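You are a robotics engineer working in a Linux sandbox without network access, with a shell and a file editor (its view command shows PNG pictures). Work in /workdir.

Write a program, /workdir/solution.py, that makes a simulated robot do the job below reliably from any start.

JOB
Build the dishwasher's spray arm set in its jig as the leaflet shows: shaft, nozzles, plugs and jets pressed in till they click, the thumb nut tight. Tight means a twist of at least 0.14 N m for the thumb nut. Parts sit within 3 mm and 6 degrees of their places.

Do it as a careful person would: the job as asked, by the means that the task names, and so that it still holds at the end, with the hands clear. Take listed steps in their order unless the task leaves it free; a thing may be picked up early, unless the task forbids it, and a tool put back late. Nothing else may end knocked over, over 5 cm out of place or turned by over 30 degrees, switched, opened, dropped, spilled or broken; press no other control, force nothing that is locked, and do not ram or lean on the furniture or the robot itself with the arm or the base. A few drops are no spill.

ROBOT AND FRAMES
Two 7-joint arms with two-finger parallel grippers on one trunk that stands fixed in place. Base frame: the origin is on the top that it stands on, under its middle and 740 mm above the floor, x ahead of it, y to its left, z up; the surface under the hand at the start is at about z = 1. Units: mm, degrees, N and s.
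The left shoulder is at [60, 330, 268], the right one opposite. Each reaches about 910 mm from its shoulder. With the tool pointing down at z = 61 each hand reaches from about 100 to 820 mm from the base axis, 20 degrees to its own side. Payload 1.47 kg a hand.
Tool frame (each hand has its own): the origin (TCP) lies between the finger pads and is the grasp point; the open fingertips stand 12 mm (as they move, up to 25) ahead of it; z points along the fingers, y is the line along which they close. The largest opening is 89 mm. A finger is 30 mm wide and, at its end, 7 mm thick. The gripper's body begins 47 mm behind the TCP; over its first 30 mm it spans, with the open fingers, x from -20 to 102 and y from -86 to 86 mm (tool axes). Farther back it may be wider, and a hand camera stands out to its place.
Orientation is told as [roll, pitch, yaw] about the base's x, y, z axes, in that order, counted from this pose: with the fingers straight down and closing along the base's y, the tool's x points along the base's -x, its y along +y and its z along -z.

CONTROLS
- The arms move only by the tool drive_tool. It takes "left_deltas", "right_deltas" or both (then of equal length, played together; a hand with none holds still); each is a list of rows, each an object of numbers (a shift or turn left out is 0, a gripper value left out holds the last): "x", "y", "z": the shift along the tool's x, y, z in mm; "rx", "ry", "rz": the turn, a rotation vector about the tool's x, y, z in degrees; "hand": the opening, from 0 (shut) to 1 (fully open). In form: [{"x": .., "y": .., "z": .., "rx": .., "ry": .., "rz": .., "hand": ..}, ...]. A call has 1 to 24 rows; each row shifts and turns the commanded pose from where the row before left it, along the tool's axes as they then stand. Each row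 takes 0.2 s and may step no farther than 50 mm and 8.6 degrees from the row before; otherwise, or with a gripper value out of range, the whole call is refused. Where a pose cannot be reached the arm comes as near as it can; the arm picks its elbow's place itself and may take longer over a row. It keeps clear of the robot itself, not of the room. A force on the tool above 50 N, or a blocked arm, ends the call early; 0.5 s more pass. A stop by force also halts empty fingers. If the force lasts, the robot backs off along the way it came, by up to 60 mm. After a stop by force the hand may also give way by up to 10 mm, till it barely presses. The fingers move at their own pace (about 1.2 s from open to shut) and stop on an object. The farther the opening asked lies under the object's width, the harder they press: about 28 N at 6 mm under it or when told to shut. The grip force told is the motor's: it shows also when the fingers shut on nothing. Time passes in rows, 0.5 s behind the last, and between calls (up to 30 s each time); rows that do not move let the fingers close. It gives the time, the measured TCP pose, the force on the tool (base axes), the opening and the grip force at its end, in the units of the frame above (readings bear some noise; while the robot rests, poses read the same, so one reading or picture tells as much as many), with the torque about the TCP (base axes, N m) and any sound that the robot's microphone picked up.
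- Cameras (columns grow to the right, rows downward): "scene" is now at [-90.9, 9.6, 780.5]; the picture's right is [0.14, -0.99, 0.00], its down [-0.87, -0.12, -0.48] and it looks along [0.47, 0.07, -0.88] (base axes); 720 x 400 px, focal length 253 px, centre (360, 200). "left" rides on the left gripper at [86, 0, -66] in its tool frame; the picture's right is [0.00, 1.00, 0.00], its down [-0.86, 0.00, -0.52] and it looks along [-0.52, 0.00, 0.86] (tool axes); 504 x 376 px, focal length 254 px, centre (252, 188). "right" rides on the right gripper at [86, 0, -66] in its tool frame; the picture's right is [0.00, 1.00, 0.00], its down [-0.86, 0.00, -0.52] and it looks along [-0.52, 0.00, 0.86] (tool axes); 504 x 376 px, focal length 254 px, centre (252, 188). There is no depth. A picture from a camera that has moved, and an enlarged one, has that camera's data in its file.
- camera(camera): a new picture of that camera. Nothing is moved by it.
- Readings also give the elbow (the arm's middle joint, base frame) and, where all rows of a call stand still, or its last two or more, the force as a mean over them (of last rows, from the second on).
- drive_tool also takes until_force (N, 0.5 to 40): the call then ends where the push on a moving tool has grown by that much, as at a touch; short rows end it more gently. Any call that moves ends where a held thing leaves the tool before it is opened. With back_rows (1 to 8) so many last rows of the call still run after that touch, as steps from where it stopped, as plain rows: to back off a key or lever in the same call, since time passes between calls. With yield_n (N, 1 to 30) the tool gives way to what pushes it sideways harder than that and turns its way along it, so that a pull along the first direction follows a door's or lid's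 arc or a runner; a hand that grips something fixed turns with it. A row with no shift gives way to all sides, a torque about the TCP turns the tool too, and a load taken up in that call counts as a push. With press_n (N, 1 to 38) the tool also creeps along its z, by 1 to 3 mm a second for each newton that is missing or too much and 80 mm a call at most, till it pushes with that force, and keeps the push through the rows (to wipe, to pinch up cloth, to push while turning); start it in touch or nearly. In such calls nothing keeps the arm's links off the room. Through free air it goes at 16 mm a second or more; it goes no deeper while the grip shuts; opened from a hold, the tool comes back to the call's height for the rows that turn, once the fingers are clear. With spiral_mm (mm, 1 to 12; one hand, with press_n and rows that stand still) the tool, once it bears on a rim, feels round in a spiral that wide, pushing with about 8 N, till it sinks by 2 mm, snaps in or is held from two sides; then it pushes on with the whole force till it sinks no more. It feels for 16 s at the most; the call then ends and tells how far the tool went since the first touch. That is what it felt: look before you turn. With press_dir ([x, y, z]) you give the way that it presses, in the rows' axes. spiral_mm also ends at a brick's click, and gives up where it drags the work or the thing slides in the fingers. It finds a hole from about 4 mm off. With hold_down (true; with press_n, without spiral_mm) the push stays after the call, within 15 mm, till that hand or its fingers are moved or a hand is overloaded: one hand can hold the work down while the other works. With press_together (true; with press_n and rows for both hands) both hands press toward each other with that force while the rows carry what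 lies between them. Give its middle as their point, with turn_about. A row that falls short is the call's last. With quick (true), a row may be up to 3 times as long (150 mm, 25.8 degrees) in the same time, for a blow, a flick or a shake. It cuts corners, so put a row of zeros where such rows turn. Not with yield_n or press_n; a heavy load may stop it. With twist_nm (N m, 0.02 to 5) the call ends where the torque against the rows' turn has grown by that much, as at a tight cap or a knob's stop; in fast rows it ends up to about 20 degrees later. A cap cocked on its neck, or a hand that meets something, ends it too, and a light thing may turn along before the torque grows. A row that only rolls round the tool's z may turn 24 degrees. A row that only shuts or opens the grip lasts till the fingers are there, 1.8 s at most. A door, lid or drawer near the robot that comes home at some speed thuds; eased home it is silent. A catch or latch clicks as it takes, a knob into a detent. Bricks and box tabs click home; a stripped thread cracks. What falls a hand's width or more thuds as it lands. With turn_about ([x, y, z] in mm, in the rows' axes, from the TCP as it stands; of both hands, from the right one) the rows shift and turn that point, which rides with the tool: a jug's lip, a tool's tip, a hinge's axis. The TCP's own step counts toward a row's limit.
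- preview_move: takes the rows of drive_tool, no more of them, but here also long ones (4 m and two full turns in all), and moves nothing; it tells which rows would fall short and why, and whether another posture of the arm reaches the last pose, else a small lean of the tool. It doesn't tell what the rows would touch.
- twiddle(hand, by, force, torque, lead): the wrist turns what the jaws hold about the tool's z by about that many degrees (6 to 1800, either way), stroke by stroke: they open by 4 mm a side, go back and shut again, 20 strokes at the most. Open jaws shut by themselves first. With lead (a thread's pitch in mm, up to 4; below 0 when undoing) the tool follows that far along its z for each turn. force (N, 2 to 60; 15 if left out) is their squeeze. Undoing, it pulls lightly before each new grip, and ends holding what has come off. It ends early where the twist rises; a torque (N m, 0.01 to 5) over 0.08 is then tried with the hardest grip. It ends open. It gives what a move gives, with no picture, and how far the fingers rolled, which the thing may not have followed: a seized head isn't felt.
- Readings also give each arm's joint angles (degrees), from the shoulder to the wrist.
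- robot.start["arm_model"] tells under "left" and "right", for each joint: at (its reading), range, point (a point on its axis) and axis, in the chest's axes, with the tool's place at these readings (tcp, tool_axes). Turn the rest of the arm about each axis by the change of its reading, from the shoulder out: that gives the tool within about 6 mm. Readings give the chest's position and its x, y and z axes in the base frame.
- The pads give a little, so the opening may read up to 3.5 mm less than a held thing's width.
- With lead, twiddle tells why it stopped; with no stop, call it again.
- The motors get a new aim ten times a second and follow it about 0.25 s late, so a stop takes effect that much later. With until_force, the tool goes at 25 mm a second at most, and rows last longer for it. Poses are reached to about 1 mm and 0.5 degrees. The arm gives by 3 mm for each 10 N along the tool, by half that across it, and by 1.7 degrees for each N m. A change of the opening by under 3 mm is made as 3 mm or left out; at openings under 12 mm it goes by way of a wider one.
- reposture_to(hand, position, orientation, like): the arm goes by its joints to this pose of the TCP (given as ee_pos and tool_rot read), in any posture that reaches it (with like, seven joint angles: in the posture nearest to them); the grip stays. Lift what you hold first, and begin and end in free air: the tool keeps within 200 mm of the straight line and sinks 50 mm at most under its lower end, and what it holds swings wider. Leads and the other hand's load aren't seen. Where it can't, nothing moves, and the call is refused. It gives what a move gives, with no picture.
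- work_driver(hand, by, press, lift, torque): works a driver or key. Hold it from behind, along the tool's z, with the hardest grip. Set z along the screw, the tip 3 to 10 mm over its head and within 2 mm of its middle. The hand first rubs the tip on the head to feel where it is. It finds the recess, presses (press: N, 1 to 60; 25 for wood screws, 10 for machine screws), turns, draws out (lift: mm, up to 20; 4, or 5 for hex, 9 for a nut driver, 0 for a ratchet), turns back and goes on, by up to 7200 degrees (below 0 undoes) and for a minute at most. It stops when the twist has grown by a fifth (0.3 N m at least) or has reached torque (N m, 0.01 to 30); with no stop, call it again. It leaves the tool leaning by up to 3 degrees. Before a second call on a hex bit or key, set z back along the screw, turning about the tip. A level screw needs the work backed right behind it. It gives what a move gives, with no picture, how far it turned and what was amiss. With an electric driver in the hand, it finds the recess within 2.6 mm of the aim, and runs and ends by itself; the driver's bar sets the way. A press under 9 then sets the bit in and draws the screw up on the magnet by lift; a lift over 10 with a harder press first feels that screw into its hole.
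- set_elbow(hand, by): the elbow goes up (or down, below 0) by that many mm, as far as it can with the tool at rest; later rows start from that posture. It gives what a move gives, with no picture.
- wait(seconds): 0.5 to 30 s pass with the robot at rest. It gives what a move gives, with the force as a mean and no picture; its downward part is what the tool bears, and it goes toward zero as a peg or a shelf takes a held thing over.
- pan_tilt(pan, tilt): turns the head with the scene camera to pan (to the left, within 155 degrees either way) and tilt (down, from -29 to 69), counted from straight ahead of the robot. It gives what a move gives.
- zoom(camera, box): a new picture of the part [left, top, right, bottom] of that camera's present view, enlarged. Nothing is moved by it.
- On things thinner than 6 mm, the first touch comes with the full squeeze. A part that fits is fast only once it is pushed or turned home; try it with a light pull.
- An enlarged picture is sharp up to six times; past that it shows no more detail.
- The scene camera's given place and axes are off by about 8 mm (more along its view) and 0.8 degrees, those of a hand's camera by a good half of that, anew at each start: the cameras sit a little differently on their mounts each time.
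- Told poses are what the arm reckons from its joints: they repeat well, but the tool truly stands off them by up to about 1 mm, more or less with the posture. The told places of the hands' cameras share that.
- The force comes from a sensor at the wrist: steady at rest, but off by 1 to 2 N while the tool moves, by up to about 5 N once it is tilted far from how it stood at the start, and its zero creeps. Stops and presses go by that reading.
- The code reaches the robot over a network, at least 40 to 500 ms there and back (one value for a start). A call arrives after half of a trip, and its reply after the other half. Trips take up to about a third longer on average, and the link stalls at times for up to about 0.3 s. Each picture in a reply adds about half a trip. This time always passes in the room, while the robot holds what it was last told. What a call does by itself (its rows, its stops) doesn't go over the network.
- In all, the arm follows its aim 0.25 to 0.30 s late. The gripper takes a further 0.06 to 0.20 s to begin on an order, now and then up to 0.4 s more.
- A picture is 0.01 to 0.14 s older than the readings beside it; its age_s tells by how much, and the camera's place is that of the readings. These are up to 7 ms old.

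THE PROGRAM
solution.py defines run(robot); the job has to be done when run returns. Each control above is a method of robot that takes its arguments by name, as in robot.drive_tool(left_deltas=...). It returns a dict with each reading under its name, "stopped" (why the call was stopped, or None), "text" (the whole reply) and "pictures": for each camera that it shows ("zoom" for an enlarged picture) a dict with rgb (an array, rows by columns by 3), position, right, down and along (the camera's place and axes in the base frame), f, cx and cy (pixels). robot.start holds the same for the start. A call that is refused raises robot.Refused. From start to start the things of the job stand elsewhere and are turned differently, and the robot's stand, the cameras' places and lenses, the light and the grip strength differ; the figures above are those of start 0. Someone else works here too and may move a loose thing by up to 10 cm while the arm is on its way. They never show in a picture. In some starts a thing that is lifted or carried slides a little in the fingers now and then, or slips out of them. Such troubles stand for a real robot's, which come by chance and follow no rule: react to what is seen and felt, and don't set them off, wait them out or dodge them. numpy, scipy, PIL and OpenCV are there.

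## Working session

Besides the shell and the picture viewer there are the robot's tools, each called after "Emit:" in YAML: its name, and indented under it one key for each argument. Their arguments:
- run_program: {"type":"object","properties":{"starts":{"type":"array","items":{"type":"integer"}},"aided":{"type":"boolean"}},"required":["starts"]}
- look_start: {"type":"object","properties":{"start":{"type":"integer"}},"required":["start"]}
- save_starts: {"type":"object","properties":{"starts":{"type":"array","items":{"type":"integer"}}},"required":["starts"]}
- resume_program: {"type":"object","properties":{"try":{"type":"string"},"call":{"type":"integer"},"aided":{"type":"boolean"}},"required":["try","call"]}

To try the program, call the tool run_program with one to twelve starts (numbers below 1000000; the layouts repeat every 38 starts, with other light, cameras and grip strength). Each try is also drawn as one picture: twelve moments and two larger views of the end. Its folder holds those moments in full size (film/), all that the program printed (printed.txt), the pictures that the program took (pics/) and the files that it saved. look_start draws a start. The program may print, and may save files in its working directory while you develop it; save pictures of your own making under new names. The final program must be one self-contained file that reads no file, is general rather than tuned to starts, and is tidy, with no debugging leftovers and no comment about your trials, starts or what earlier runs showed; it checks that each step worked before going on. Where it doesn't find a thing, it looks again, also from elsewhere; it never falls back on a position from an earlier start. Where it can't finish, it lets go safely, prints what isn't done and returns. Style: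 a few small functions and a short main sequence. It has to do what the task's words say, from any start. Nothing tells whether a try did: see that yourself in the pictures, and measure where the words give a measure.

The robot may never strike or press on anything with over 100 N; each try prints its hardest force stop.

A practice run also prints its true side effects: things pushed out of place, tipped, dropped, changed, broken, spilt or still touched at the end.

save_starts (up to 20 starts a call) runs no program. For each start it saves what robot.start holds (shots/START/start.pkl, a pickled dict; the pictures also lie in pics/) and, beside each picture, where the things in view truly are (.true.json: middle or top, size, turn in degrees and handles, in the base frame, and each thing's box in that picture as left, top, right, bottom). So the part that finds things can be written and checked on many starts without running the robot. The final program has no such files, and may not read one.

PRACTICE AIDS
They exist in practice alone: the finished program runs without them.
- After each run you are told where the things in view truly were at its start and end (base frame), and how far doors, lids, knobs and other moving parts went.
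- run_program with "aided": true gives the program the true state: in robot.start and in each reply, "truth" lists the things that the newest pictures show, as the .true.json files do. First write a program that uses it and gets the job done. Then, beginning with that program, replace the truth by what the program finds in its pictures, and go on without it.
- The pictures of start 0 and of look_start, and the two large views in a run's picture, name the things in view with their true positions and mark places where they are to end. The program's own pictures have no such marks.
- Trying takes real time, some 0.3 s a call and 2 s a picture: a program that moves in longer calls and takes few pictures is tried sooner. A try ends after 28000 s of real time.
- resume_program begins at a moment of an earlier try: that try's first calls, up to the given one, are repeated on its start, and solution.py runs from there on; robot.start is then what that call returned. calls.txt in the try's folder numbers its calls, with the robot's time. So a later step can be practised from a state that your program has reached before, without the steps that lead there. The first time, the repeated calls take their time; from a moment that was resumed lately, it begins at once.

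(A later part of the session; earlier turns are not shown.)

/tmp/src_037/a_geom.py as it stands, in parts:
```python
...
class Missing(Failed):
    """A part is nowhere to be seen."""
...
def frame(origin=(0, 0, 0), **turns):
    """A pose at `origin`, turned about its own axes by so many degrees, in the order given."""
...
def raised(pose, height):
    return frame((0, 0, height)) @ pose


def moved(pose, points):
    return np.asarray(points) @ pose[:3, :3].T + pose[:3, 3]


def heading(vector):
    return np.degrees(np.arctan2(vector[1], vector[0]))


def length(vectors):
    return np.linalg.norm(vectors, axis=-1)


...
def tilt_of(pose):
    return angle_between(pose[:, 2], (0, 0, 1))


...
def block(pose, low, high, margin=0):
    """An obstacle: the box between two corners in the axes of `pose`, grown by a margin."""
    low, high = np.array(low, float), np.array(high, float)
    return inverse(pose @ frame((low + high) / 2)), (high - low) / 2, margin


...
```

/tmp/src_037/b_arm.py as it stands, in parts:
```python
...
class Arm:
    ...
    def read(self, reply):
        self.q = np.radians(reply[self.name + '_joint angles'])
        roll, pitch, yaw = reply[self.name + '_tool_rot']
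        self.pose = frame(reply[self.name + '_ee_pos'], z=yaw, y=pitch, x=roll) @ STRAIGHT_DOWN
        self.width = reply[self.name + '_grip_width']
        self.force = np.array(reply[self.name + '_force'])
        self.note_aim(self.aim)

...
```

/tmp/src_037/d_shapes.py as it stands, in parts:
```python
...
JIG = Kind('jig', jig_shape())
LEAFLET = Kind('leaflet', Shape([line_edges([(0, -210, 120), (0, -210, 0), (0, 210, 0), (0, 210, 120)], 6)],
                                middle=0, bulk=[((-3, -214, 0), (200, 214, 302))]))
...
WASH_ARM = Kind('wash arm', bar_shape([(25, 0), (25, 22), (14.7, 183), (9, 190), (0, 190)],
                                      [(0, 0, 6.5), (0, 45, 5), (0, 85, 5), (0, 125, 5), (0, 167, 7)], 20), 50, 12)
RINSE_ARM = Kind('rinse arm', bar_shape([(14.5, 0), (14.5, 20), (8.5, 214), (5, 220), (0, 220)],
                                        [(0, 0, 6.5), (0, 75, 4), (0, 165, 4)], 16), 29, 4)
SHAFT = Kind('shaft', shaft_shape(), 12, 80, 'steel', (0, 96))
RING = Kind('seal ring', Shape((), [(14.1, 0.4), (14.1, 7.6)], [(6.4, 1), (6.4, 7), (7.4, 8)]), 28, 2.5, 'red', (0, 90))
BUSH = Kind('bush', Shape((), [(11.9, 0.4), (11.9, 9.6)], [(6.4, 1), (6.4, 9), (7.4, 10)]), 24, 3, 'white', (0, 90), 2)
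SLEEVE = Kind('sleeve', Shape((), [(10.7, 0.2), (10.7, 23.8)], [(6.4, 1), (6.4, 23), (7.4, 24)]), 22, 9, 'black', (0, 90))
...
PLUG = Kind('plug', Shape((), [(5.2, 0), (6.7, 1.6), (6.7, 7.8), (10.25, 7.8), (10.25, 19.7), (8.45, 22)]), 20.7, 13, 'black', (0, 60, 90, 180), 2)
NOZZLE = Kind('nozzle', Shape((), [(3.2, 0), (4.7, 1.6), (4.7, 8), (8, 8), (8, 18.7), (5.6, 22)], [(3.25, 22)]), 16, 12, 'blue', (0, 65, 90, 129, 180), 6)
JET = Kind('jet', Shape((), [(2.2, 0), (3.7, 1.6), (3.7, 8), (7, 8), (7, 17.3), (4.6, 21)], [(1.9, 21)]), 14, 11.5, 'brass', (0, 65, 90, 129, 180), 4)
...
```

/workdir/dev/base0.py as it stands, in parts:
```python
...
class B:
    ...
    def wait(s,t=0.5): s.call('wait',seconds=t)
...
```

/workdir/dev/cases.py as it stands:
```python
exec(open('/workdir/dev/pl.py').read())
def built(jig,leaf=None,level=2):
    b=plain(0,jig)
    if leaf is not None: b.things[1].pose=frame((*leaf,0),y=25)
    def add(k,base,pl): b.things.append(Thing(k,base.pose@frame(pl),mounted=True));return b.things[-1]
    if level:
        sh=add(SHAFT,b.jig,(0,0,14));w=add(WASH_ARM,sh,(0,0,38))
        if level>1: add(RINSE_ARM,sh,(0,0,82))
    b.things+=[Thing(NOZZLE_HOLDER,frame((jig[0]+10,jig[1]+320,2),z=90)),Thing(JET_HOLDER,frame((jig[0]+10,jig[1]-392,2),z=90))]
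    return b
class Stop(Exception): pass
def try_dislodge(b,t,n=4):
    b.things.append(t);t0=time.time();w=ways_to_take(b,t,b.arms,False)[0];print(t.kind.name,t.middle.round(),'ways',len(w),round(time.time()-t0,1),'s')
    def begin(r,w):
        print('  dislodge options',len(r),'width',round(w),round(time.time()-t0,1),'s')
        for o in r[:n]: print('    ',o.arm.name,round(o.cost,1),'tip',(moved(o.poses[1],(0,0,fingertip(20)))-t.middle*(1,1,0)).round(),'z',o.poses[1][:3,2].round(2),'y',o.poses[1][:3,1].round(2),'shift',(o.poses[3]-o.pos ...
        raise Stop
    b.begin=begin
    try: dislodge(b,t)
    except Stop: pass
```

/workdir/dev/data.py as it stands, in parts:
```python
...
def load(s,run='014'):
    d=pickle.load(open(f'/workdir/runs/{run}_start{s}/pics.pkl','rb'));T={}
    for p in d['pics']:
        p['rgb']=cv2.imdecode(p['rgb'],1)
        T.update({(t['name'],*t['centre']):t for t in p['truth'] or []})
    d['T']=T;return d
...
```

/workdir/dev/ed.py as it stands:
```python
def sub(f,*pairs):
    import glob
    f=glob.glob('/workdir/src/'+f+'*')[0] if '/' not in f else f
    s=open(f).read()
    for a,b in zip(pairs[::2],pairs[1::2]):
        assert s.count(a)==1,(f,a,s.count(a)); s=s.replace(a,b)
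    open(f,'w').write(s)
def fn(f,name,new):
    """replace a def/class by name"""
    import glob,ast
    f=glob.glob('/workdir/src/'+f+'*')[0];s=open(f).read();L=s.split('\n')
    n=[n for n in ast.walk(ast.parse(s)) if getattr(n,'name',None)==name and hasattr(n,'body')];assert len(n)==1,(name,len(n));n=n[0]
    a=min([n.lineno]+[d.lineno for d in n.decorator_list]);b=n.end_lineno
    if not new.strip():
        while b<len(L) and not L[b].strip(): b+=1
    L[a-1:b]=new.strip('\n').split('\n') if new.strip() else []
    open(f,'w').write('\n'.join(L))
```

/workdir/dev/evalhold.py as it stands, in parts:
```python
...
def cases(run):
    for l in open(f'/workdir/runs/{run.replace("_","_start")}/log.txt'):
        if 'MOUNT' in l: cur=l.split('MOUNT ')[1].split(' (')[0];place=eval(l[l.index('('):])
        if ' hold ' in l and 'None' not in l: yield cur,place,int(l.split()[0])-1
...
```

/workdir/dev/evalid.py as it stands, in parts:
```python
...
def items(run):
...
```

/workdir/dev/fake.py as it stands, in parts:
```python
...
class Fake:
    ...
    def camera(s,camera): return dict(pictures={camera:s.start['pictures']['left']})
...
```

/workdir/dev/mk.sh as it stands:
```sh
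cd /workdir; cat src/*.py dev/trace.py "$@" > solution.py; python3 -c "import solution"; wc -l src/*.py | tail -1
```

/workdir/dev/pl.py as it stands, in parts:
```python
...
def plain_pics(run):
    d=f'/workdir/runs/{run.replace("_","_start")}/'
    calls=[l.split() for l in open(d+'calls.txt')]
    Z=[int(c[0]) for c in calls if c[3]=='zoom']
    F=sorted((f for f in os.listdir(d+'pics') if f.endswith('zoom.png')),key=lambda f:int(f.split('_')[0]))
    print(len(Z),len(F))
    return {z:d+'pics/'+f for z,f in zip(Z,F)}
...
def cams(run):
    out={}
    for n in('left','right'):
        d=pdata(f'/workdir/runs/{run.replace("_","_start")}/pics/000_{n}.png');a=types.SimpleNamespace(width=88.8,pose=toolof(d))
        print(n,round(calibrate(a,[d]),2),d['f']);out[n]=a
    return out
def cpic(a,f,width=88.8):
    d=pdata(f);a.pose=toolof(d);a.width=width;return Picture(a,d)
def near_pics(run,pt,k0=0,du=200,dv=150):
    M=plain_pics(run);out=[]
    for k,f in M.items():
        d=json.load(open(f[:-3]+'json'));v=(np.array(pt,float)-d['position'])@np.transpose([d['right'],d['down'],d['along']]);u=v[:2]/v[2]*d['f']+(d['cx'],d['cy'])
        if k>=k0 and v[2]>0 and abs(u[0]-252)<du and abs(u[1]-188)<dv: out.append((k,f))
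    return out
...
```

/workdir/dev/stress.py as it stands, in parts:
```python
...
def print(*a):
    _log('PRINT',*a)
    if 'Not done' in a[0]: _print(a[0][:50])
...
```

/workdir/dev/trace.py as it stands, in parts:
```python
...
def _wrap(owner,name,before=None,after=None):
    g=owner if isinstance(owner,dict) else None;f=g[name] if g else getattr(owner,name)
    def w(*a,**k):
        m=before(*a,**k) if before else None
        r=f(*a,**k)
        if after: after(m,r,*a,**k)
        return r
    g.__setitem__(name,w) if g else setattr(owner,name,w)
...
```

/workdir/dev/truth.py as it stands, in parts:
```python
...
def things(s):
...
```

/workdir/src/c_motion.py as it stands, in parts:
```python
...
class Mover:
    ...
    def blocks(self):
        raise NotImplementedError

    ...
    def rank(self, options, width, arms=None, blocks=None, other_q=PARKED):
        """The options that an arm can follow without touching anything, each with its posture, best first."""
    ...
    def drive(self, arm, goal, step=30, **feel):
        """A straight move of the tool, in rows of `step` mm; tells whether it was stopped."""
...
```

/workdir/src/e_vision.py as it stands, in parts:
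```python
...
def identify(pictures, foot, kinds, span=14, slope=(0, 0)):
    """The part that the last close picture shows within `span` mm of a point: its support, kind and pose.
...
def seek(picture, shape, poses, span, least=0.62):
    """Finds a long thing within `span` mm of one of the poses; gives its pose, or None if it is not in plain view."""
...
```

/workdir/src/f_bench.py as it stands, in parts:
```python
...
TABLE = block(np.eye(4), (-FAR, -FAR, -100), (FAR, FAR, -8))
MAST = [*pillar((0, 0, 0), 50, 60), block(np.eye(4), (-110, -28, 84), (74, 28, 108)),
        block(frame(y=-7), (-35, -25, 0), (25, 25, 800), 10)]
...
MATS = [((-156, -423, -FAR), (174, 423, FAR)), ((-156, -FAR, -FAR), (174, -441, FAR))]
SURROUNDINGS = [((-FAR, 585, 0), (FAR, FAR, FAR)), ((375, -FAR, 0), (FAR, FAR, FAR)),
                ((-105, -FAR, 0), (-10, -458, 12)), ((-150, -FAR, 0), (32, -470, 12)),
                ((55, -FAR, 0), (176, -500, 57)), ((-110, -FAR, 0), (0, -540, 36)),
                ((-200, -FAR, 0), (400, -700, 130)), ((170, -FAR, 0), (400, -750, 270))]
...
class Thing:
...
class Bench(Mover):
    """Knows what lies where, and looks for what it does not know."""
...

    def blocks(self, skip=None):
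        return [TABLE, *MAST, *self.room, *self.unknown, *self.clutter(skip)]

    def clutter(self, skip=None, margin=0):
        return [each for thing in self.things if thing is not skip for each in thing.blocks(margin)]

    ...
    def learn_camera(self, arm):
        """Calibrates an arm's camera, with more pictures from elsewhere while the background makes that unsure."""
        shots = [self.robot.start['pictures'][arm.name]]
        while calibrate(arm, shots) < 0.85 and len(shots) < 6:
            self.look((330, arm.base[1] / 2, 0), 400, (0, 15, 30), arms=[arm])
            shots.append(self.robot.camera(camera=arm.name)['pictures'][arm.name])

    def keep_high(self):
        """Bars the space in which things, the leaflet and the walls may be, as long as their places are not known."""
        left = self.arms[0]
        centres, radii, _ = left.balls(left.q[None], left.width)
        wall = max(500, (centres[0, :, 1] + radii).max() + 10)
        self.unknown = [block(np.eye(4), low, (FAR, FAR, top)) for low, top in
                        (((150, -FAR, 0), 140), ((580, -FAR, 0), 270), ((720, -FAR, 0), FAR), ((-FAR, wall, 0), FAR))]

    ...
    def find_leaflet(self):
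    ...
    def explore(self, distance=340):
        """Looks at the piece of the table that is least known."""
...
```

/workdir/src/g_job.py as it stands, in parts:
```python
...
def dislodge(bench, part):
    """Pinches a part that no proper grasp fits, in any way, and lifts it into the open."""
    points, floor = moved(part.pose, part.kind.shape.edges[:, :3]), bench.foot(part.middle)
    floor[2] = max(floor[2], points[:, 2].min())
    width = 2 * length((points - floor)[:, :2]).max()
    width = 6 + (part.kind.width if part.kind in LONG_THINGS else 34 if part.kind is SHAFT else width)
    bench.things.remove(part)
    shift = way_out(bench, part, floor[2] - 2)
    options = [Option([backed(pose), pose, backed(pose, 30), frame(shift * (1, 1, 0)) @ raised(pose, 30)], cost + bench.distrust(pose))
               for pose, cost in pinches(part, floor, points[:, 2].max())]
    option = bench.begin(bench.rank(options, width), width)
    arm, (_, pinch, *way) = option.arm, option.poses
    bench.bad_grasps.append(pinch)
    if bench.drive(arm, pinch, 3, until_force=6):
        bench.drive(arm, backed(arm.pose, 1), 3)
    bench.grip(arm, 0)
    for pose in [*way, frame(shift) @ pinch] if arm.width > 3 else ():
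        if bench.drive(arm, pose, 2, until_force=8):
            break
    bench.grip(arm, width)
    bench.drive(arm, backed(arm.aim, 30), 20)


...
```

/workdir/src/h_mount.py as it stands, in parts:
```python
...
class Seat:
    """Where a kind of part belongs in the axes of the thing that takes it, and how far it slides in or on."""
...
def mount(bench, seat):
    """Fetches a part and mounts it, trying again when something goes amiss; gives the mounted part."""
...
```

```bash
cd /workdir && export OMP_NUM_THREADS=1 && python3 - <<'E'
exec(open('dev/ed.py').read())
sub('f_','''    def blocks(self, skip=None):
        return [TABLE, *MAST, *self.room, *self.unknown, *self.clutter(skip)]''','''    def blocks(self, skip=None, margin=0):
        return [TABLE, *MAST, *self.room, *self.unknown, *self.clutter(skip, margin)]''')
sub('g_',"    option = bench.begin(bench.rank(options, width), width)\n    arm, (_","    option = bench.begin(bench.rank(options, width) or bench.rank(options, width, blocks=bench.blocks(margin=-5)), width)\n    arm, (_")
E
python3 - <<'E'
exec(open('/workdir/dev/cases.py').read())
C=cams('039_1016');import glob
for f in sorted(glob.glob('runs/039_start1016/pics/0[01]*_[lr]*.png'))[2:5]:
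    p=cpic(C[f.split('_')[-1][:-4]],f);r=seek(p,LEAFLET.shape,[frame((369+225,-70,0),z=t,y=25) for t in range(-8,9)],60);print(f,r is not None and r[:3,3])
    if r is not None: leaf=r
M=plain_pics('039_1016');print([k for k,f in near_pics('039_1016',(645,158,8),0,90,90)])
for k in(407,411):
    s,kk,pose=identify([cpic(C['left'],M[k])],np.array([645,160,0.]),[NOZZLE],16);print(s,moved(pose,NOZZLE.shape.middle),heading(pose[:,2]),tilt_of(pose))
b=built((369,-70),None,1);b.things[1].pose=leaf
try_dislodge(b,Thing(NOZZLE,pose))
st=pickle.load(open('shots/0/start.pkl','rb'));st2=pickle.load(open('shots/28/start.pkl','rb'));print(str(st['arm_model'])==str(st2['arm_model']),st['chest position'],st2['chest position'],st2['chest axes'])
open('dev/res.py','w').write('''
_MODEL=%r
_CASES=[((369,230),(123,402,8),NOZZLE),((369,30),(550,-172,7),JET),((369,-70),(645,158,8),NOZZLE)]
def _run(robot):
    st=dict(robot.wait(seconds=0.5));st.setdefault('arm_model',robot.start.get('arm_model',_MODEL))
    st['pictures']={n:robot.camera(camera=n)['pictures'][n] for n in('left','right')};robot.start=st
    jig,pt,kind=min(_CASES,key=lambda c:min(length(np.array(st[n+'_ee_pos'])-c[1]) for n in('left','right')))
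    b=Bench(robot);b.jig=Thing(JIG,frame((*jig,0)),mounted=True);b.things.append(b.jig);x,y,_=o=b.jig.pose[:3,3]
    b.mats,b.room=([block(frame(o),*c) for c in B] for B in (MATS,SURROUNDINGS))
    def add(k,base,pl): b.things.append(Thing(k,base.pose@frame(pl),mounted=True));return b.things[-1]
    sh=add(SHAFT,b.jig,(0,0,14));add(RING,sh,(0,0,20));add(BUSH,sh,(0,0,28));w=add(WASH_ARM,sh,(0,0,38))
    for h in(-167,167): add(PLUG,w,(0,h,12))
    for h in(-45,45,-85,85,-125): add(NOZZLE,w,(0,h,12))
    seat=Seat(NOZZLE,w,(0,125,12),8)
    if kind is JET:
        add(NOZZLE,w,(0,125,12));add(SLEEVE,sh,(0,0,58));r=add(RINSE_ARM,sh,(0,0,82))
        for h in(-75,75,-165): add(JET,r,(0,h,8))
        seat=Seat(JET,r,(0,165,8),8)
    for a in b.arms:
        if a.pose[2,3]<200: b.drive(a,raised(a.pose,200-a.pose[2,3]))
    b.keep_high()
    for a in b.arms: b.learn_camera(a)
    b.find_leaflet();b.spots=np.mgrid[10:x+350:20,y-495:y+570:20,12:13].reshape(3,-1).T;b.doubt=4*np.exp(-(length(b.spots-pt)/200)**2)
    for _ in range(3): b.explore()
    b.unknown.pop(0)
    def cap(*a,**k):
        if len(_REC)>170: raise Missing('CAP')
    _wrap(Bench,'find',cap);_wrap(Bench,'explore',cap)
    try: mount(b,seat);print('MOUNTED')
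    except Failed as f: print('Not done',f)
'''%json.loads(json.dumps(st['arm_model'],default=lambda a:a.tolist())))
E
sh dev/mk.sh dev/res.py
```

```text
left 0.95 254.3
right 0.96 254.3
runs/039_start1016/pics/004_right.png [558.4 -47.5   0. ]
runs/039_start1016/pics/006_right.png [555.8 -52.9   0. ]
runs/039_start1016/pics/009_right.png False
217 217
217 217
[403, 407, 411, 482, 564, 690]
0.6652028577929597 [642.9 162.6   8. ] 72.12589497874173 90.09235773918773
0.6183807674097427 [642.6 163.4   8. ] 73.14408025450781 90.03131301449369
nozzle [643. 163.   8.] ways 0 0.0 s
  dislodge options 5 width 31 2.5 s
     left 18.2 tip [0. 8. 7.] z [-0.  -0.5 -0.9] y [ 1. -0.  0.] shift [ -1. 105.   4.]
     left 18.3 tip [0. 8. 7.] z [-0.  -0.5 -0.9] y [ 1. -0.  0.] shift [ -1. 105.   4.]
     left 18.4 tip [0. 8. 7.] z [-0.  -0.5 -0.9] y [ 1. -0.  0.] shift [ -1. 105.   4.]
     left 18.6 tip [0. 8. 7.] z [-0.  -0.5 -0.9] y [ 1. -0.  0.] shift [ -1. 105.   4.]
False [0.0, 0.0, 267.9] [-0.0, 0.1, 268.0] [[1.0, 0.0004, 0.0], [-0.0004, 1.0, 0.0], [0.0, 0.0, 1.0]]
 1680 total
```

Emit:
resume_program:
  try: "039_start1013"
  call: 381
  aided: true

```text
start 1013: the program ran to its end; ended at 977 s after 87 calls; force stops 0; side effects: none; picture: runs/040_start1013/film.png
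truly, at the start (base frame, mm): seal ring middle [357.0, -97.0, 6.0], turned -150.0 degrees; bearing bush middle [157.0, 37.0, 5.0], turned 153.0 degrees; bearing bush middle [627.0, -107.0, 5.0], turned -77.0 degrees; spacer sleeve middle [119.0, -31.0, 12.0], turned -50.0 degrees; wash arm middle [275.0, 231.0, 12.0], turned -87.0 degrees; rinse arm middle [456.0, 143.0, 10.0], turned -88.0 degrees; arm shaft middle [285.0, -28.0, 64.0], turned -123.0 degrees; flush plug middle [349.0, 645.0, 13.0], turned -102.0 degrees; flush plug middle [512.0, 476.0, 13.0], turned -6.0 degrees; wash nozzle middle [181.0, 224.0, 11.0], turned -96.0 degrees; wash nozzle middle [530.0, 526.0, 13.0], turned -132.0 degrees; wash nozzle middle [179.0, 345.0, 11.0], turned -12.0 degrees; rinse jet middle [550.0, -230.0, 11.0], turned 129.0 degrees; rinse jet middle [296.0, -103.0, 13.0], turned -55.0 degrees; rinse jet middle [520.0, -36.0, 13.0], turned 137.0 degrees; rinse jet middle [343.0, -45.0, 13.0], turned 120.0 degrees
truly, at the end (base frame, mm): bearing bush middle [627.0, -107.0, 5.0], turned -77.0 degrees; spacer sleeve middle [119.0, -31.0, 12.0], turned -50.0 degrees; wash arm middle [369.0, 230.0, 62.0], turned -90.0 degrees; rinse arm middle [456.0, 143.0, 10.0], turned -88.0 degrees; arm shaft middle [369.0, 230.0, 76.0], turned -91.0 degrees; flush plug middle [370.0, 397.0, 75.0], turned -87.0 degrees; flush plug middle [368.0, 63.0, 75.0], turned -81.0 degrees; wash nozzle middle [369.0, 145.0, 75.0], turned 158.0 degrees; wash nozzle middle [370.0, 275.0, 75.0], turned -52.0 degrees; wash nozzle middle [370.0, 315.0, 75.0], turned -174.0 degrees; wash nozzle middle [368.0, 105.0, 75.0], turned -177.0 degrees; wash nozzle middle [370.0, 355.0, 75.0], turned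 -27.0 degrees; wash nozzle middle [369.0, 185.0, 75.0], turned -123.0 degrees; rinse jet middle [296.0, -103.0, 13.0], turned -55.0 degrees; thumb nut middle [145.0, -145.0, 9.0], turned 158.0 degrees; spray arm jig middle [369.0, 230.0, 55.0], turned -90.0 degrees
Setback: no grasp fits the nozzle as it lay
MOUNTED
real 398 cpu 67 MB 233
```

```bash
cd /workdir; ls runs | tail -2
```

```text
039_start1021
040_start1013
```

```bash
cd /workdir; cat src/*.py > solution.py; for f in runs/040_start1013 runs/03[4-7]_start*; do grep -A8 DISLODGE $f/log.txt 2>/dev/null | grep -E "DISLODGE|drive" | cut -c1-175 | sed "s/'until_force'/uf/; s/  */ /g" | awk -v f=${f#runs/} '/DISLODGE/{h=f" "$0;next} {if(h){print h;h=""} print}' ; done | head -70
```

```text
040_start1013  30 839.0 DISLODGE nozzle[122 408 8]t90
 31 854.3 drive l [184.1 442.9 120.7] [ 0. -19. -150.] F [0.4 0.2 0. ] w 30.5 0 
 33 860.5 drive l {uf: 6} [129.8 414.8 29. ] [ 0.1 -30.9 -136.6] F [0.5 0.6 0.2] w 30.5 0 
 34 862.3 drive l [130. 415. 29.2] [ 0.1 -30.8 -136.6] F [0.4 0.7 0.5] w 21.9 27 
 35 866.4 drive l {uf: 8} [141.5 425.2 55.1] [ 0.1 -30.8 -136.6] F [ 0.2 0.4 -0.2] w 21.9 27 
 36 871.0 drive l {uf: 8} [175.2 440.6 59.3] [ 0.1 -30.9 -136.6] F [ 0.4 0.4 -0.1] w 21.9 27 
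 37 875.0 drive l {uf: 8} [173.1 440. 30.4] [ 0. -31.1 -136.3] F [0.7 0.3 0. ] w 21.9 27 
 38 876.3 drive l [173.1 440. 30.5] [ 0. -31.1 -136.3] F [0.7 0.4 0.3] w 30.8 0 
035_start131  420 696.4 DISLODGE nozzle[387 247 10]t90
 421 708.1 drive r [422.1 228.4 137.6] [ 0.2 -4.1 150. ] F [-0.3 0.6 0.2] w 31.3 0 
 423 713.8 drive r {uf: 6} [386.9 247.3 28.9] [ 0.2 0. 177.2] F [-0.5 0.7 -0.4] w 31.3 0 
 424 715.0 drive r [386.8 247.2 29.7] [ 0.2 0. 177.7] F [-0.5 0.9 0.1] w 22.1 27 
 425 718.9 drive r {uf: 6} [386.4 246.9 59.6] [ 0.2 0. 177.7] F [-0.4 0.7 -0.3] w 22.1 28 
 426 722.1 drive r {uf: 6} [393.5 223.1 59.7] [ 0.2 0. 177.7] F [-0.7 1. 0. ] w 22.1 28 
 427 725.9 drive r {uf: 6} [393.6 223.1 29.6] [ 0.2 0. 177.7] F [-0.7 0.7 0.4] w 22.1 28 
 428 727.2 drive r [393.6 223.1 29.5] [ 0.2 0. 177.7] F [-0.6 0.7 0. ] w 30.9 0 
035_start131  437 740.5 DISLODGE nozzle[391 225 10]t90
 438 752.1 drive r [391.6 266.2 138.4] [ 0.1 -4. -90.2] F [-0.3 0.8 -0.1] w 30.4 0 
 440 759.2 drive r {uf: 6} [391.5 224.5 29.5] [ 0.1 -0.1 177.4] F [-0.5 0.9 0.1] w 30.4 0 
 441 760.4 drive r [391.5 224.4 29.5] [ 0.1 -0.1 177.4] F [-0.5 0.6 0.4] w 22.9 28 
 442 764.2 drive r {uf: 6} [391.4 224.9 59.8] [ 0.1 -0.1 177.4] F [-0.5 0.6 -0.1] w 22.9 28 
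 443 767.5 drive r {uf: 6} [392.2 200.1 60. ] [ 0.1 -0.1 177.4] F [-0.5 0.7 0. ] w 22.9 28 
 444 771.3 drive r {uf: 6} [391.5 200.3 29.5] [ 0.1 -0.1 177.4] F [-0.8 0.1 1. ] w 22.9 28 
 445 772.6 drive r [391.5 200.3 29.4] [ 0.1 -0.1 177.4] F [-0.5 0.5 0.3] w 30.4 0 
035_start131  452 782.8 DISLODGE nozzle[393 201 10]t90
 453 795.1 drive r [435.3 201.1 138. ] [ -0.2 -3.8 179.9] F [-0.2 0.6 0.2] w 30.4 0 
 455 800.7 drive r {uf: 6} [393.3 201. 29.2] [ 0. 0.1 177.7] F [-0.4 0.7 -0.1] w 30.4 0 
 456 802.2 drive r [393.2 201. 29.1] [ 0. 0.1 177.8] F [-0.6 0.7 0.2] w 22.1 27 
 457 806.0 drive r {uf: 6} [393.1 200.9 60.2] [ 0. 0.1 177.8] F [-0.5 0.8 -0.1] w 22.1 29 
 458 809.3 drive r {uf: 6} [393. 225.3 59.9] [ 0. 0.1 177.8] F [-0.5 0.7 0.1] w 22.1 28 
 459 813.1 drive r {uf: 6} [392.8 225.5 29.1] [ 0. 0.1 177.8] F [-0.4 0.8 0.4] w 22.1 28 
 460 814.2 drive r [392.8 225.5 29. ] [ 0. 0.1 177.8] F [-0.5 0.7 0.1] w 30.9 0 
035_start131  471 829.7 DISLODGE nozzle[394 225 10]t90
 472 842.6 drive r [434.4 225.9 137.9] [ -0.1 -4. -179.9] F [-0.2 0.6 0.3] w 30.9 0 
 474 848.3 drive r {uf: 6} [393.4 225.3 29.2] [ -0.1 0.1 178.9] F [-0.4 0.6 0. ] w 30.9 0 
 475 849.5 drive r [393.5 225.4 29.6] [ -0.2 0.1 178.9] F [-0.3 0.6 0.4] w 22.1 28 
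 476 853.4 drive r {uf: 6} [393.6 225.6 60. ] [ -0.2 0.1 178.9] F [-0.4 0.7 0.1] w 22.1 28 
 477 856.6 drive r {uf: 6} [393.7 250.3 59.6] [ -0.2 0.1 178.9] F [-0.3 0.6 0.2] w 22.1 28 
 478 860.5 drive r {uf: 6} [393.9 249.9 29.4] [ -0.2 0.1 178.9] F [-0.6 1. 0.2] w 22.1 28 
 479 861.7 drive r [393.9 249.9 29.3] [ -0.2 0.1 178.9] F [-0.5 0.7 0. ] w 30.9 0 
035_start131  488 878.2 DISLODGE nozzle[392 251 10]t89
 490 893.6 drive r [ 212.2 -330. 459.8] [ -0.1 -30. -180. ] F [ 0.7 -0.3 0. ] w 30.4 0 
 493 901.3 drive r {uf: 6} [391.8 250.4 29.4] [ 0. -0.1 177.8] F [-0.4 0.8 0. ] w 30.4 0 
 494 902.5 drive r [391.8 250.4 29.4] [ 0. -0.1 177.8] F [-0.3 0.6 0.1] w 22.5 28 
 495 906.4 drive r {uf: 6} [391.8 250.5 59.6] [ 0. -0.1 177.8] F [-0.5 0.8 -0.2] w 22.5 28 
 496 909.6 drive r {uf: 6} [393.1 225.6 59.6] [ 0. -0.1 177.8] F [-0.5 0.8 -0.2] w 22.5 28 
 497 913.5 drive r {uf: 6} [392.4 225.9 29.1] [ 0. -0.1 177.8] F [-0.6 0.8 -0.1] w 22.5 28 
 498 914.7 drive r [392.4 225.9 29.1] [ 0. -0.1 177.8] F [-0.5 0.7 -0.1] w 31.3 0 
035_start131  509 936.8 DISLODGE nozzle[393 226 10]t90
 510 950.5 drive r [356.6 245.1 137.8] [ 0.1 -4. -30. ] F [-0.4 0.7 -0.2] w 31.3 0 
 513 959.8 drive r {uf: 6} [393.5 225.9 29.3] [ 0.1 0. 177.8] F [-0.4 0.8 -0.1] w 31.3 0 
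 514 961.3 drive r [393.4 225.9 29.4] [ 0.1 0. 177.8] F [-0.5 0.6 0.3] w 22.1 28 
 515 965.1 drive r {uf: 6} [393.2 226.1 59.9] [ 0.1 0. 177.8] F [-0.7 0.7 -0.2] w 22.1 28 
 516 968.4 drive r {uf: 6} [392.7 250.7 59.6] [ 0.1 0. 177.8] F [-0.5 0.7 -0.2] w 22.1 28 
 517 972.2 drive r {uf: 6} [392.8 250.7 29.6] [ 0.1 0. 177.8] F [-0.6 0.6 0.5] w 22.1 28 
 518 973.3 drive r [392.7 250.6 29.6] [ 0.1 0. 177.8] F [-0.5 0.8 0.1] w 30.9 0 
035_start131  532 995.2 DISLODGE nozzle[393 251 10]t90
 533 1008.2 drive l [370.8 216.5 137.9] [-0.1 -3.8 60.1] F [ 0.3 -0.3 0.5] w 30.4 0 
 535 1015.8 drive l {uf: 6} [393.9 251.5 29.2] [ -0.1 0. -167.8] F [0.1 0. 0.4] w 30.4 0 
 536 1017.1 drive l [393.9 251.5 29.2] [ -0.1 0. -167.8] F [ 0.1 -0.1 0.4] w 22.9 28 
 537 1020.9 drive l {uf: 6} [392.8 251.8 60. ] [ -0.1 0. -167.8] F [ 0.1 -0.3 0.2] w 22.9 28 
 538 1024.1 drive l {uf: 6} [394.3 225.8 59.6] [ -0.1 0. -167.8] F [0. 0.1 0.3] w 22.9 28 
 539 1028.0 drive l {uf: 6} [393.7 226.4 29.2] [ -0.1 0. -167.8] F [0.4 0. 0.2] w 22.9 28 
 540 1029.0 drive l [393.7 226.4 29.3] [ -0.1 0. -167.8] F [ 0.3 -0.3 0.5] w 30.4 0 
035_start131  550 1045.6 DISLODGE nozzle[393 226 10]t90
 551 1058.1 drive r [430.8 225.9 138. ] [ 0.2 -4. -179.8] F [-0.6 0.6 -0.2] w 30.9 0 
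 553 1063.8 drive r {uf: 6} [393.3 226.8 29.2] [ -0.1 -0.1 -168.1] F [-0.6 0.8 0. ] w 30.9 0 
 554 1065.2 drive r [393.3 226.7 29.2] [ -0.1 -0.1 -167.8] F [-0.7 0.8 0.2] w 22.9 28 
 555 1069.2 drive r {uf: 6} [393.3 226.6 59.8] [ -0.1 -0.1 -167.8] F [-0.8 0.9 -0.3] w 22.9 28 
 556 1072.5 drive r {uf: 6} [392.1 251.8 59.6] [ 0. -0.1 -167.8] F [-0.7 0.5 -0.1] w 23.1 28 
```

```bash
cd /workdir && cat src/*.py | diff - solution.py && echo same && python3 -c "import solution; print('ok')" && (python3 -m pyflakes solution.py 2>&1 | head -20); wc -l solution.py; cp solution.py /tmp/sol_040.py
```

```text
same
ok
python3.13: No module named pyflakes
1680 solution.py
```

```bash
cd /workdir && cat > /tmp/unused.py <<'E'
import ast,builtins,collections,symtable
src=open('solution.py').read()
t=ast.parse(src)
defs=[]
for n in t.body:
    if isinstance(n,(ast.FunctionDef,ast.ClassDef)): defs.append(n.name)
    if isinstance(n,ast.ClassDef):
        for m in n.body:
            if isinstance(m,ast.FunctionDef): defs.append(m.name)
    if isinstance(n,ast.Assign):
        for x in n.targets:
            for y in ast.walk(x):
                if isinstance(y,ast.Name): defs.append(y.id)
    if isinstance(n,(ast.Import,ast.ImportFrom)):
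        for a in n.names: defs.append((a.asname or a.name).split('.')[0])
used=collections.Counter()
for n in ast.walk(t):
    if isinstance(n,ast.Name) and isinstance(n.ctx,ast.Load): used[n.id]+=1
    if isinstance(n,ast.Attribute): used[n.attr]+=1
print('unused',[d for d in defs if not used[d] and not d.startswith('__')])
print('dups',[d for d,c in collections.Counter(defs).items() if c>1])
st=symtable.symtable(src,'s','exec')
def walk(s):
    for sym in s.get_symbols():
        if sym.is_global() and sym.is_referenced() and sym.get_name() not in defs and not hasattr(builtins,sym.get_name()): print('undefined',s.get_name(),sym.get_name())
    for c in s.get_children(): walk(c)
walk(st)
E
python3 /tmp/unused.py; diff /tmp/sol_039.py solution.py
```

```text
unused ['run']
dups ['__init__', 'tool', 'blocks', 'call']
263a264,270
> def hand_fits(options, width, blocks):
>     """For each option, whether the hand is clear of the blocks at all its poses."""
>     poses, balls = np.array([option.poses for option in options]), hand_balls(width)
>     centres = np.einsum('nkab,mb->nkma', poses[..., :3, :3], balls[:, :3]) + poses[..., None, :3, 3]
>     return (distance_to(blocks, centres) > balls[:, 3]).all((1, 2))
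> 
> 
287a295
>         options = options and [option for option, fits in zip(options, hand_fits(options, width, blocks)) if fits]
879c887
<         self.jig = self.mats = self.spots = self.doubt = None
---
>         self.jig = self.leaflet = self.mats = self.spots = self.doubt = None
894,895c902,903
<     def blocks(self, skip=None):
<         return [TABLE, *MAST, *self.room, *self.unknown, *self.clutter(skip)]
---
>     def blocks(self, skip=None, margin=0):
>         return [TABLE, *MAST, *self.room, *self.unknown, *self.clutter(skip, margin)]
908a917,920
>     def distrust(self, pose):
>         """The added cost of a grasp that was tried in vain before."""
>         return sum(3 for bad in self.bad_grasps if difference(bad, pose) < 5)
> 
995c1007,1008
<                 self.things.append(Thing(LEAFLET, pose))
---
>                 self.leaflet = Thing(LEAFLET, pose)
>                 self.things.append(self.leaflet)
1058c1071
<                 if support > FOUND and distance_to(fixed + self.clutter(), moved(pose, kind.shape.middle)) > 3:
---
>                 if support > FOUND and distance_to(fixed + self.clutter(self.leaflet), moved(pose, kind.shape.middle)) > 3:
1175,1176c1188,1189
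<     options = [Option(run_up(pose), cost + 6 * bench.blind(backed(pose), part.middle, part) + 3 * (tilt_of(pose @ MOUNT) < 130)
<                       + sum(3 for bad in bench.bad_grasps if difference(bad, pose) < 5))
---
>     options = [Option(run_up(pose), cost + bench.distrust(pose) + 6 * bench.blind(backed(pose), part.middle, part)
>                       + 3 * (tilt_of(pose @ MOUNT) < 130))
1203a1217,1228
> def pinches(part, floor, top):
>     """Tool poses that get some hold on a part that stands from the point `floor` up to the height `top`, with their costs."""
>     turns = (90, 270) if part.kind is SHAFT else (0, 180) if part.kind in LONG_THINGS else range(0, 360, 15)
>     for turn, aside, lean, high in itertools.product(turns, (0, -6, 6, -11, 11), (0, 16, 31, -20, -40, -60), (0, 1)):
>         pad = frame((*floor[:2], max(floor[2] + 7.5 + abs(lean) / 8, high * (top + 2))), z=heading(part.pose[:, 1]) + turn)
>         pad = pad @ frame((aside, 0, 0), y=lean, x=180)
>         beyond = moved(inverse(pad), part.middle)[2]
>         if beyond < 14:
>             yield (pad @ frame((0, 0, 5 - fingertip(20))),
>                    abs(aside) / 3 + abs(lean) / 20 + 3 * high + 2 * (turn % 90 > 0) + 1.5 * max(0, beyond - 3))
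> 
> 
1211,1222c1236,1246
<     shift, options = way_out(bench, part, floor[2] - 2), []
<     for turn, aside, lean, high in itertools.product(range(0, 360, 15), (0, -6, 6, -11, 11), (0, -40), (0, 1)):
<         pad = frame((*floor[:2], max(floor[2] + 7.5, high * (points[:, 2].max() + 2))), z=heading(part.pose[:, 1]) + turn)
<         pose = pad @ frame((aside, 0, -lean / 8), y=lean, x=180) @ frame((0, 0, 5 - fingertip(20)))
<         if part.kind not in (SHAFT, *LONG_THINGS) or turn % 180 == 90 * (part.kind is SHAFT):
<             options.append(Option([backed(pose), pose, backed(pose, 30), frame(shift * (1, 1, 0)) @ backed(pose, 30)],
<                                   abs(aside) / 3 - lean / 20 + 5 * high + 2 * (turn % 90 > 0)))
<     option = bench.begin(bench.rank(options, width), width)
<     bench.drive(option.arm, option.poses[1], 3, until_force=6)
<     bench.grip(option.arm, 0)
<     for pose in [*option.poses[2:], frame(shift) @ option.poses[1]]:
<         if bench.drive(option.arm, pose, 2, until_force=6):
---
>     shift = way_out(bench, part, floor[2] - 2)
>     options = [Option([backed(pose), pose, backed(pose, 30), frame(shift * (1, 1, 0)) @ raised(pose, 30)], cost + bench.distrust(pose))
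>                for pose, cost in pinches(part, floor, points[:, 2].max())]
>     option = bench.begin(bench.rank(options, width) or bench.rank(options, width, blocks=bench.blocks(margin=-5)), width)
>     arm, (_, pinch, *way) = option.arm, option.poses
>     bench.bad_grasps.append(pinch)
>     if bench.drive(arm, pinch, 3, until_force=6):
>         bench.drive(arm, backed(arm.pose, 1), 3)
>     bench.grip(arm, 0)
>     for pose in [*way, frame(shift) @ pinch] if arm.width > 3 else ():
>         if bench.drive(arm, pose, 2, until_force=8):
1224,1225c1248,1249
<     bench.grip(option.arm, width)
<     bench.drive(option.arm, backed(option.arm.aim, 30), 20)
---
>     bench.grip(arm, width)
>     bench.drive(arm, backed(arm.aim, 30), 20)
```

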